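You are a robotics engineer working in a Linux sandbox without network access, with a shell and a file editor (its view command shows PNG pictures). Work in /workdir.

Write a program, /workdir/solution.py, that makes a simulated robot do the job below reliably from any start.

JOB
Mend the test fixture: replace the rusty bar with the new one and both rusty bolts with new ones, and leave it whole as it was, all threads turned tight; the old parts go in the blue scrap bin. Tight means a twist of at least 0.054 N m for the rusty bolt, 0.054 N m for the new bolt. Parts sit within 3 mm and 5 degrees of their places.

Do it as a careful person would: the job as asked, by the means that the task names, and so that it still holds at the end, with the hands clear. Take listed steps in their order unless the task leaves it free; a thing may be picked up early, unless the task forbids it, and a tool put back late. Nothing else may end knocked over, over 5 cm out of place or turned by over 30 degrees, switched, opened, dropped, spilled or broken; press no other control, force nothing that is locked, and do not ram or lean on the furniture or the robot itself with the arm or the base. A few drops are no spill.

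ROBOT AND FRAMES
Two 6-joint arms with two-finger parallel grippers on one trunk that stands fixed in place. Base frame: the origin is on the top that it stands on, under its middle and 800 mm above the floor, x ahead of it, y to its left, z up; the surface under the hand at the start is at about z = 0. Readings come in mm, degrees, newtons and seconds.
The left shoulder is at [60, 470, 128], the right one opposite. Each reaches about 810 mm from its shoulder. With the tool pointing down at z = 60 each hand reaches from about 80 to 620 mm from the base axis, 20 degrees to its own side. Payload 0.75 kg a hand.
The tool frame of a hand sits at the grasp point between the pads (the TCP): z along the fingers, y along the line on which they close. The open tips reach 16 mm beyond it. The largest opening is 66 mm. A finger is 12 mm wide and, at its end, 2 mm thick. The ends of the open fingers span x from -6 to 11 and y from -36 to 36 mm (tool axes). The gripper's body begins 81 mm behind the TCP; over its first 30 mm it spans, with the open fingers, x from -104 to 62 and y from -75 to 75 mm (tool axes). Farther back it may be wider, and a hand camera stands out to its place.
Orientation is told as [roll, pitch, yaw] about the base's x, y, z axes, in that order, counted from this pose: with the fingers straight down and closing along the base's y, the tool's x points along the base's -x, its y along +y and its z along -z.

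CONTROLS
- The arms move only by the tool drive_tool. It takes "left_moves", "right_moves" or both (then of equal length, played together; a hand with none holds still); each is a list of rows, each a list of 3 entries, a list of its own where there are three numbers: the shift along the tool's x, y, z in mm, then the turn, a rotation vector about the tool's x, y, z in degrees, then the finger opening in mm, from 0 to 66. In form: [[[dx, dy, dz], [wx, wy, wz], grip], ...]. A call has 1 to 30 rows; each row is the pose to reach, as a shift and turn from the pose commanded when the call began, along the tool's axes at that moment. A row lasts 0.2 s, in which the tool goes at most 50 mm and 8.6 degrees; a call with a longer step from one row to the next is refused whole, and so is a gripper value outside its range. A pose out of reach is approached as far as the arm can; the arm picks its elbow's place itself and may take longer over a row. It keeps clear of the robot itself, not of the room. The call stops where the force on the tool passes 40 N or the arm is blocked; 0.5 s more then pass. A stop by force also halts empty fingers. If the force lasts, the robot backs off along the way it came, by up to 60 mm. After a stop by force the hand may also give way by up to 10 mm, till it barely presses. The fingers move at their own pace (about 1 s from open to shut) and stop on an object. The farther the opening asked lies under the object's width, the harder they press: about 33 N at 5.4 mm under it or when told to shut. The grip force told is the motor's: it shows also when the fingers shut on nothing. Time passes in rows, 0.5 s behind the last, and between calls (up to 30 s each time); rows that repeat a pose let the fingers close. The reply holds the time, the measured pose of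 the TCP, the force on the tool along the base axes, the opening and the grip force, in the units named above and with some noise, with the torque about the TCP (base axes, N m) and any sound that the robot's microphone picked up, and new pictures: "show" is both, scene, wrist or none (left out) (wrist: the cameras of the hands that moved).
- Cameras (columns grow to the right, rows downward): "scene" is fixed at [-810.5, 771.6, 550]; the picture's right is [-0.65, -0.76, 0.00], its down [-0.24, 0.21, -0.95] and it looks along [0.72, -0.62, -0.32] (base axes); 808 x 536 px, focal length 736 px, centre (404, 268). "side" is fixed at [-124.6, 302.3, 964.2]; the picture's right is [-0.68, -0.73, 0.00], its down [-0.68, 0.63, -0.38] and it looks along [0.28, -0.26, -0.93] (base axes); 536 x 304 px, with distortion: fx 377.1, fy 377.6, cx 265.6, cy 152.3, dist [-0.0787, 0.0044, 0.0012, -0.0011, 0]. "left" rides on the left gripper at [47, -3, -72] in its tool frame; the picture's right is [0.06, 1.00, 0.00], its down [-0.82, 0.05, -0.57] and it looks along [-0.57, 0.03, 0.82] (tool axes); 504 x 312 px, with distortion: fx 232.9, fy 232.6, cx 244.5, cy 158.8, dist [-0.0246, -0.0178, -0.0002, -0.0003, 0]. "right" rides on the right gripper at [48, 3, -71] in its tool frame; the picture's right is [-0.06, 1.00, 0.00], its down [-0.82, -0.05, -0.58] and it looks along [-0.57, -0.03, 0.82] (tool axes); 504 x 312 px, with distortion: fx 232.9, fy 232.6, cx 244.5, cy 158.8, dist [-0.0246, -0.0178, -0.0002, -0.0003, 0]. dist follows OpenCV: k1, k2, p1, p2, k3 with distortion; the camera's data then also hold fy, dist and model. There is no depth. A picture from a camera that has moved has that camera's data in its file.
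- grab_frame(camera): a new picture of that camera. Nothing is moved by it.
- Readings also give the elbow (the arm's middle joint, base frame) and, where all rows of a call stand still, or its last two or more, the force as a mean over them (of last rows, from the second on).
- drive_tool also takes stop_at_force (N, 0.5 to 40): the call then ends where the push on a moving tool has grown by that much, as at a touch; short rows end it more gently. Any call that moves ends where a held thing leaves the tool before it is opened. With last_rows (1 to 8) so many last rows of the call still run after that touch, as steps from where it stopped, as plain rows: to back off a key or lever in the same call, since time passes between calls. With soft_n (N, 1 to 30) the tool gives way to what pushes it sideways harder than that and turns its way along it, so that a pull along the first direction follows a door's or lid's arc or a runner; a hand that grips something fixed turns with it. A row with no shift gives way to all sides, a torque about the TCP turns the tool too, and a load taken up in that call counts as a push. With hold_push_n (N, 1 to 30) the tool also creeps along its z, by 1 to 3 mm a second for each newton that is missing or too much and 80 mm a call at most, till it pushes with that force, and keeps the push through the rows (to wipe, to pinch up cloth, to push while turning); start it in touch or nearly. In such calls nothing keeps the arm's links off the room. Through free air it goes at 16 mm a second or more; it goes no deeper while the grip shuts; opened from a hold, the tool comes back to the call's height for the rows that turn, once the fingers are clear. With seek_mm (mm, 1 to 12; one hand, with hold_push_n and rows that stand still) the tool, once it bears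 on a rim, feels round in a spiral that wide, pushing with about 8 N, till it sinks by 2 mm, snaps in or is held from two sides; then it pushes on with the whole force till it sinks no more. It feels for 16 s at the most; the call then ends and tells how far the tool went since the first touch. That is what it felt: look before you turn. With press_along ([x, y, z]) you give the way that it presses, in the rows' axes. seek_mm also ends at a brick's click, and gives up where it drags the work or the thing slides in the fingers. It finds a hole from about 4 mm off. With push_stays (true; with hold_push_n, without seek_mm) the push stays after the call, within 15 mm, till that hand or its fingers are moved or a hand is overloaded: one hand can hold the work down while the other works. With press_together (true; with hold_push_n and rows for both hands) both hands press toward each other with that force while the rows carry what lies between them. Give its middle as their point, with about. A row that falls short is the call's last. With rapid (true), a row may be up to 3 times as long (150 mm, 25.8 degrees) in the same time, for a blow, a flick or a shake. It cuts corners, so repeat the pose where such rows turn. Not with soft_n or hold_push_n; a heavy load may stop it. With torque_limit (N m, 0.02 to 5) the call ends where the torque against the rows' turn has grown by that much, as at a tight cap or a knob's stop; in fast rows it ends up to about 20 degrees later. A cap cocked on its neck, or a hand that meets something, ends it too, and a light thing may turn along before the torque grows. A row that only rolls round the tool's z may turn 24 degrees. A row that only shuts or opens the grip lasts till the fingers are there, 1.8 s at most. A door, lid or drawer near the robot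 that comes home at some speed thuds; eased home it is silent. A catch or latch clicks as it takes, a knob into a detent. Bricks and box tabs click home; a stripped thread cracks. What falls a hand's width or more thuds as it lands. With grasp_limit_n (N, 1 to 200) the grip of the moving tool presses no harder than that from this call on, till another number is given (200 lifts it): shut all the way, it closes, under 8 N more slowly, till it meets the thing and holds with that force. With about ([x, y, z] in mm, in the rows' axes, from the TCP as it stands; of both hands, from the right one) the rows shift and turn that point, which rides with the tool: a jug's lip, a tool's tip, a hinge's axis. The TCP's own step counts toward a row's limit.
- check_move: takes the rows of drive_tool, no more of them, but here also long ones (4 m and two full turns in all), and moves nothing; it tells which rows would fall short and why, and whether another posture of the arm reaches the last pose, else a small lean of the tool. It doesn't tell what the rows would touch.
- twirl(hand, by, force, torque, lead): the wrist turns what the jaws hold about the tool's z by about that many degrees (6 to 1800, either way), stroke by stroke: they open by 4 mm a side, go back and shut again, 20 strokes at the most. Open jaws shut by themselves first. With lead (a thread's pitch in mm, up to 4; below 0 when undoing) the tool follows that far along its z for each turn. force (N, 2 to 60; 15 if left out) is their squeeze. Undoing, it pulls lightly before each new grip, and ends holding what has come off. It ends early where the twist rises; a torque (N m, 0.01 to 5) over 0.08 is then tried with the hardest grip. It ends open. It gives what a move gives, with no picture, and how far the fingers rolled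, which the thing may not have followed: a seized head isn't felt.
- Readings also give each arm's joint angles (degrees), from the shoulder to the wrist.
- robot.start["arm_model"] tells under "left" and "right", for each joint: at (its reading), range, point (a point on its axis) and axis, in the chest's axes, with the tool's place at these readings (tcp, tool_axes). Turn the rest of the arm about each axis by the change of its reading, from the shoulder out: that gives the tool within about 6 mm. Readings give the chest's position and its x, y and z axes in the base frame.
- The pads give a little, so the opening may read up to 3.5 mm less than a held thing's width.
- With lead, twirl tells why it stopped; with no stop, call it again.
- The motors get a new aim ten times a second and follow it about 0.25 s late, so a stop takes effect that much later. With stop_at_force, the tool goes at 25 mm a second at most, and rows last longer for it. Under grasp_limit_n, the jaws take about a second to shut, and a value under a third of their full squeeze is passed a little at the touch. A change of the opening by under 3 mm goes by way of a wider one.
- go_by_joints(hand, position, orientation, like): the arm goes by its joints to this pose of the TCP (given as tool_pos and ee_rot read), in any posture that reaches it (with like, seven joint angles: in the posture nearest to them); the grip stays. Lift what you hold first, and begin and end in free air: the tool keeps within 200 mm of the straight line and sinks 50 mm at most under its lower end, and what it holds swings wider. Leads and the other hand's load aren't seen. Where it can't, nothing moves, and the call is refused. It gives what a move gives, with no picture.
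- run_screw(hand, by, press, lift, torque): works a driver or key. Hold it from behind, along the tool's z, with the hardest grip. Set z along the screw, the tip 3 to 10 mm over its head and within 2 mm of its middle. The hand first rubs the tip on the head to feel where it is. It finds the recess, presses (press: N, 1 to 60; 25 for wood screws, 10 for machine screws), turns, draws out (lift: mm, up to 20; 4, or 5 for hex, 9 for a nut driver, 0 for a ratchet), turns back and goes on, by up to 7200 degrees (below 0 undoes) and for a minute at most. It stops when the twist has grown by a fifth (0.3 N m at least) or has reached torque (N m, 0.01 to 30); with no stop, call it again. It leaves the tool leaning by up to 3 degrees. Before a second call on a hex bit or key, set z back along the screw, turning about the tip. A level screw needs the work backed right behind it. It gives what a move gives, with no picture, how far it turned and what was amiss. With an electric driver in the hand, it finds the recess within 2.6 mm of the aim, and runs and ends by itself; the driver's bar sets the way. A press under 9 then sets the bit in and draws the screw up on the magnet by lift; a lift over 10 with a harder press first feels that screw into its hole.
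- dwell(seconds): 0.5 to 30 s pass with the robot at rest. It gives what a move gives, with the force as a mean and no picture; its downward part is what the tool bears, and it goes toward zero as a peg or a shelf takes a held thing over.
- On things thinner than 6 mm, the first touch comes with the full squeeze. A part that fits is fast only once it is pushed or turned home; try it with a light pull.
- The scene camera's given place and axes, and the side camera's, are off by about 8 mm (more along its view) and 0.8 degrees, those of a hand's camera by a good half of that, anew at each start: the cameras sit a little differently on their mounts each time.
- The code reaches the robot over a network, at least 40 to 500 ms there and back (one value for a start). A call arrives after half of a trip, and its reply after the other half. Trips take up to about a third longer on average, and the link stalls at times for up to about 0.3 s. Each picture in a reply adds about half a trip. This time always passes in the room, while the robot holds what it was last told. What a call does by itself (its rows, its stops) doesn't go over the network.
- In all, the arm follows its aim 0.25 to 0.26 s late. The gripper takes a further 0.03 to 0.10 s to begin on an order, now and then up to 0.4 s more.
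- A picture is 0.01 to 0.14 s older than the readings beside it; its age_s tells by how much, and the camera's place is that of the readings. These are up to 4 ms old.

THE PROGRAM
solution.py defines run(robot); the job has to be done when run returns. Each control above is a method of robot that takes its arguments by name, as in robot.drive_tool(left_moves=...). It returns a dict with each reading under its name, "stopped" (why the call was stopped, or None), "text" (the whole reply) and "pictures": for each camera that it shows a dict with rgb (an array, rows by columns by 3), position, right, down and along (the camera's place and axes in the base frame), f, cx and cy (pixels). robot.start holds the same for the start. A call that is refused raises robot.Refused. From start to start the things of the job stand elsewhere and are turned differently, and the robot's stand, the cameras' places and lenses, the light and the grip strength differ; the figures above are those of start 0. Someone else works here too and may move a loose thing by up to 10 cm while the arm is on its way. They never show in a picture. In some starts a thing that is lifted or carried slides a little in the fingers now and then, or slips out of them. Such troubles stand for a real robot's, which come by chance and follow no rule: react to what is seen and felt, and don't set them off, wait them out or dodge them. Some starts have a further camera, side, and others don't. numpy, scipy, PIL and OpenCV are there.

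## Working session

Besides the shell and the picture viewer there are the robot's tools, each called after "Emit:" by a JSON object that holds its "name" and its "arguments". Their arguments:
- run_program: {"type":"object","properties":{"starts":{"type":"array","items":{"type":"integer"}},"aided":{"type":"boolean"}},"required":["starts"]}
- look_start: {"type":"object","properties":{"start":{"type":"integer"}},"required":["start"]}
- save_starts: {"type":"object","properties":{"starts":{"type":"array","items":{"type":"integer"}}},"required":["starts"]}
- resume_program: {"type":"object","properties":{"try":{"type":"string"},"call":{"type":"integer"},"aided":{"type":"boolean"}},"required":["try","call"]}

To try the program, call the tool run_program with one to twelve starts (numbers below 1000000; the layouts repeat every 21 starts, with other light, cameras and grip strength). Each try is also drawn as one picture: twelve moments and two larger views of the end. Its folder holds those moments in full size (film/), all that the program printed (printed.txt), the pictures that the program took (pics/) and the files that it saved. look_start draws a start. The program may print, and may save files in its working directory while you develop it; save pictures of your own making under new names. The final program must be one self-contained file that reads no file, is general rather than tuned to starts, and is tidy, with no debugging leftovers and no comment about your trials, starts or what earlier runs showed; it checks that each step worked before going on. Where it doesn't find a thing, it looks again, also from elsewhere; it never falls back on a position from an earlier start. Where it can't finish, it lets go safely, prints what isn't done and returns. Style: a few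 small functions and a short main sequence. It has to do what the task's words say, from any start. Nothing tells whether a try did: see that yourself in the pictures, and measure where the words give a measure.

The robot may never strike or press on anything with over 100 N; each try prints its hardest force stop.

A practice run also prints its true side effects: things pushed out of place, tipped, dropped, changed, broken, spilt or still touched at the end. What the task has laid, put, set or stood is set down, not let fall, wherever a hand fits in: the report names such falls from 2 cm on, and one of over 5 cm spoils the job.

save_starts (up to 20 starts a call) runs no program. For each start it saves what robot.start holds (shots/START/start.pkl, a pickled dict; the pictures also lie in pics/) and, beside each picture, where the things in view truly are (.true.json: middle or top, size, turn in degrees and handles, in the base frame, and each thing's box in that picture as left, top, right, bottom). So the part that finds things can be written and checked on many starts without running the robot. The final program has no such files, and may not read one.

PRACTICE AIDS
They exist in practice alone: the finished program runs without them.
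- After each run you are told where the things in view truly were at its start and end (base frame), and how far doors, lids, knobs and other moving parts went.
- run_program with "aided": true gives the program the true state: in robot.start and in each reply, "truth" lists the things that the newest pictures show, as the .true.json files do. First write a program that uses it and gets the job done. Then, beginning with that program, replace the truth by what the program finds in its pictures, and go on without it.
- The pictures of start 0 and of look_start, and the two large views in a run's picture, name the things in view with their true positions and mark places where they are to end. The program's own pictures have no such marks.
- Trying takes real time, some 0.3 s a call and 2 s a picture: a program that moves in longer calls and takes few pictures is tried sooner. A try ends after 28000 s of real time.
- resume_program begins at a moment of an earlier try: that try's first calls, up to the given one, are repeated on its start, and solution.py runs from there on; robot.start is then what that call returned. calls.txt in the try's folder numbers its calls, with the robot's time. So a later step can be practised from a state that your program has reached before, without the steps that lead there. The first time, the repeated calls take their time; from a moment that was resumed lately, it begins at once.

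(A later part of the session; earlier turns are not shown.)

View /workdir/tmp/m2.png

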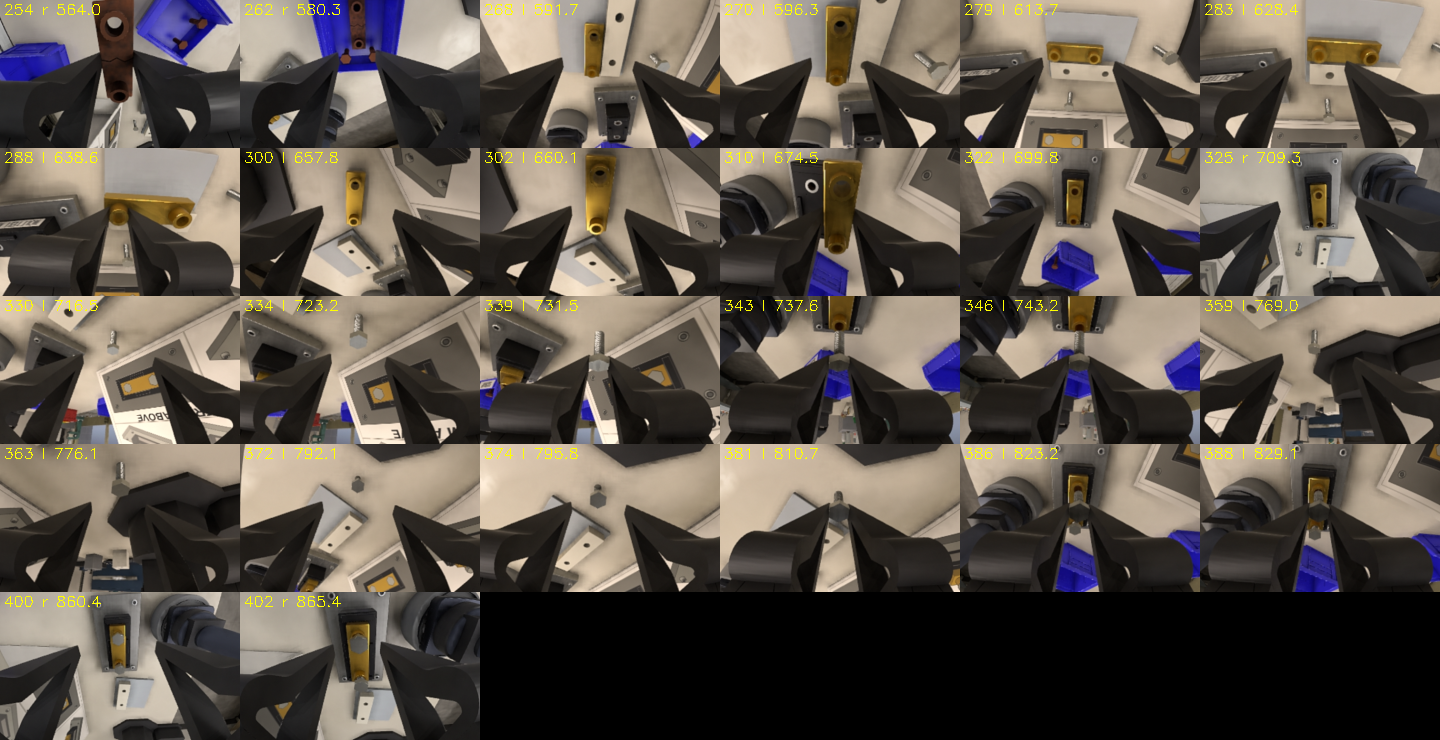

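View /workdir/tmp/m.png

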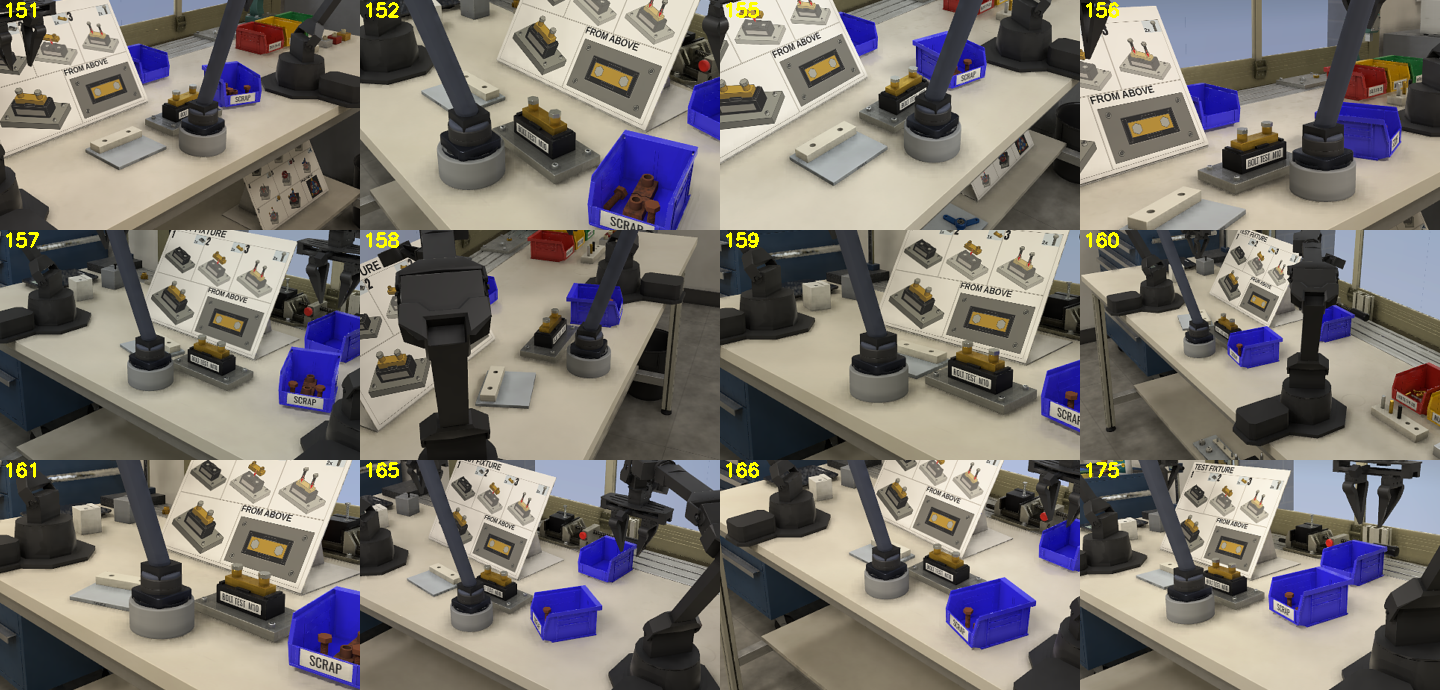

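```bash
cd /workdir && cmp solution.py tmp/final_038.py && echo "identical to tested build" && python -m py_compile solution.py && wc -l solution.py && grep -nE "open\(|pickle|truth|imwrite|\.save\(|np\.load|start0|aided" solution.py | head; grep -nE "^(import|from) " solution.py; tail -60 solution.py
```

```text
identical to tested build
1563 solution.py
5:import copy
6:import functools
7:import itertools
8:import operator
9:from types import SimpleNamespace
11:import cv2
12:import numpy as np
13:from scipy.spatial import ConvexHull
14:from scipy.spatial.transform import Rotation


def withdraw(bench):
    """After a miss: notes what the hands have lost, opens those that are empty and draws them up."""
    for arm in bench.arms:
        for thing in bench.load(arm):
            if not holds(arm, thing):
                note_drop(bench, thing)
        if not bench.load(arm) and arm.opening > 2:
            arm.set_grip(min(arm.opening + 6, 66))
        if arm.place[2, 3] < CARRY_HEIGHT:
            arm.go(raised(arm.place, CARRY_HEIGHT - arm.place[2, 3]), speed=80)


def empty_hands(bench):
    """Sets down what a hand still holds, on a free part of the bench."""
    for thing in bench.load(bench.left) + bench.load(bench.right):
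        set_down(bench, thing, sum(free_places(bench, thing), []), None)


def persist(bench, step, *args):
    """Does a step, and after each miss takes it up again, if need be with a new look over the bench. True if it worked."""
    for attempt in range(8):
        try:
            if attempt:
                withdraw(bench)
            if attempt > 2 and not bench.missing:
                empty_hands(bench)
            if step is not survey and (attempt > 1 or bench.missing):
                survey(bench)
            step(bench, *args)
            return True
        except (Miss, bench.left.robot.Refused) as miss:
            print(f"Trouble: {miss}.")
            bench.shunned.append((bench.busy, bench.busy and bench.busy.place))
    return False


def clear_hands(bench):
    withdraw(bench)
    empty_hands(bench)
    for arm in sorted(bench.arms, key=lambda arm: arm is not bench.busy):
        bench.park(arm)


def run(robot):
    bench = Bench(robot)
    new_bolts = list(enumerate(zip(bench.new_bolts, HOLES), 1))
    job = [("finding the parts", survey)]
    job += [(f"scrapping rusty bolt {k}", scrap, bolt) for k, bolt in enumerate(bench.old_bolts, 1)]
    job += [("scrapping the rusty bar", scrap, bench.old_bar), ("fitting the new bar", fit_bar, bench.new_bar)]
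    job += [(f"putting in new bolt {k}", insert, *pair) for k, pair in new_bolts]
    job += [(f"tightening new bolt {k}", screw, *pair) for k, pair in new_bolts]
    while job and persist(bench, *job[0][1:]):
        job.pop(0)
    try:
        clear_hands(bench)
    except (Miss, robot.Refused) as miss:
        print(f"The hands could not be cleared: {miss}.")
    print("Not done: " + ", ".join(name for name, *_ in job) + "." if job else "The fixture is mended.")
```

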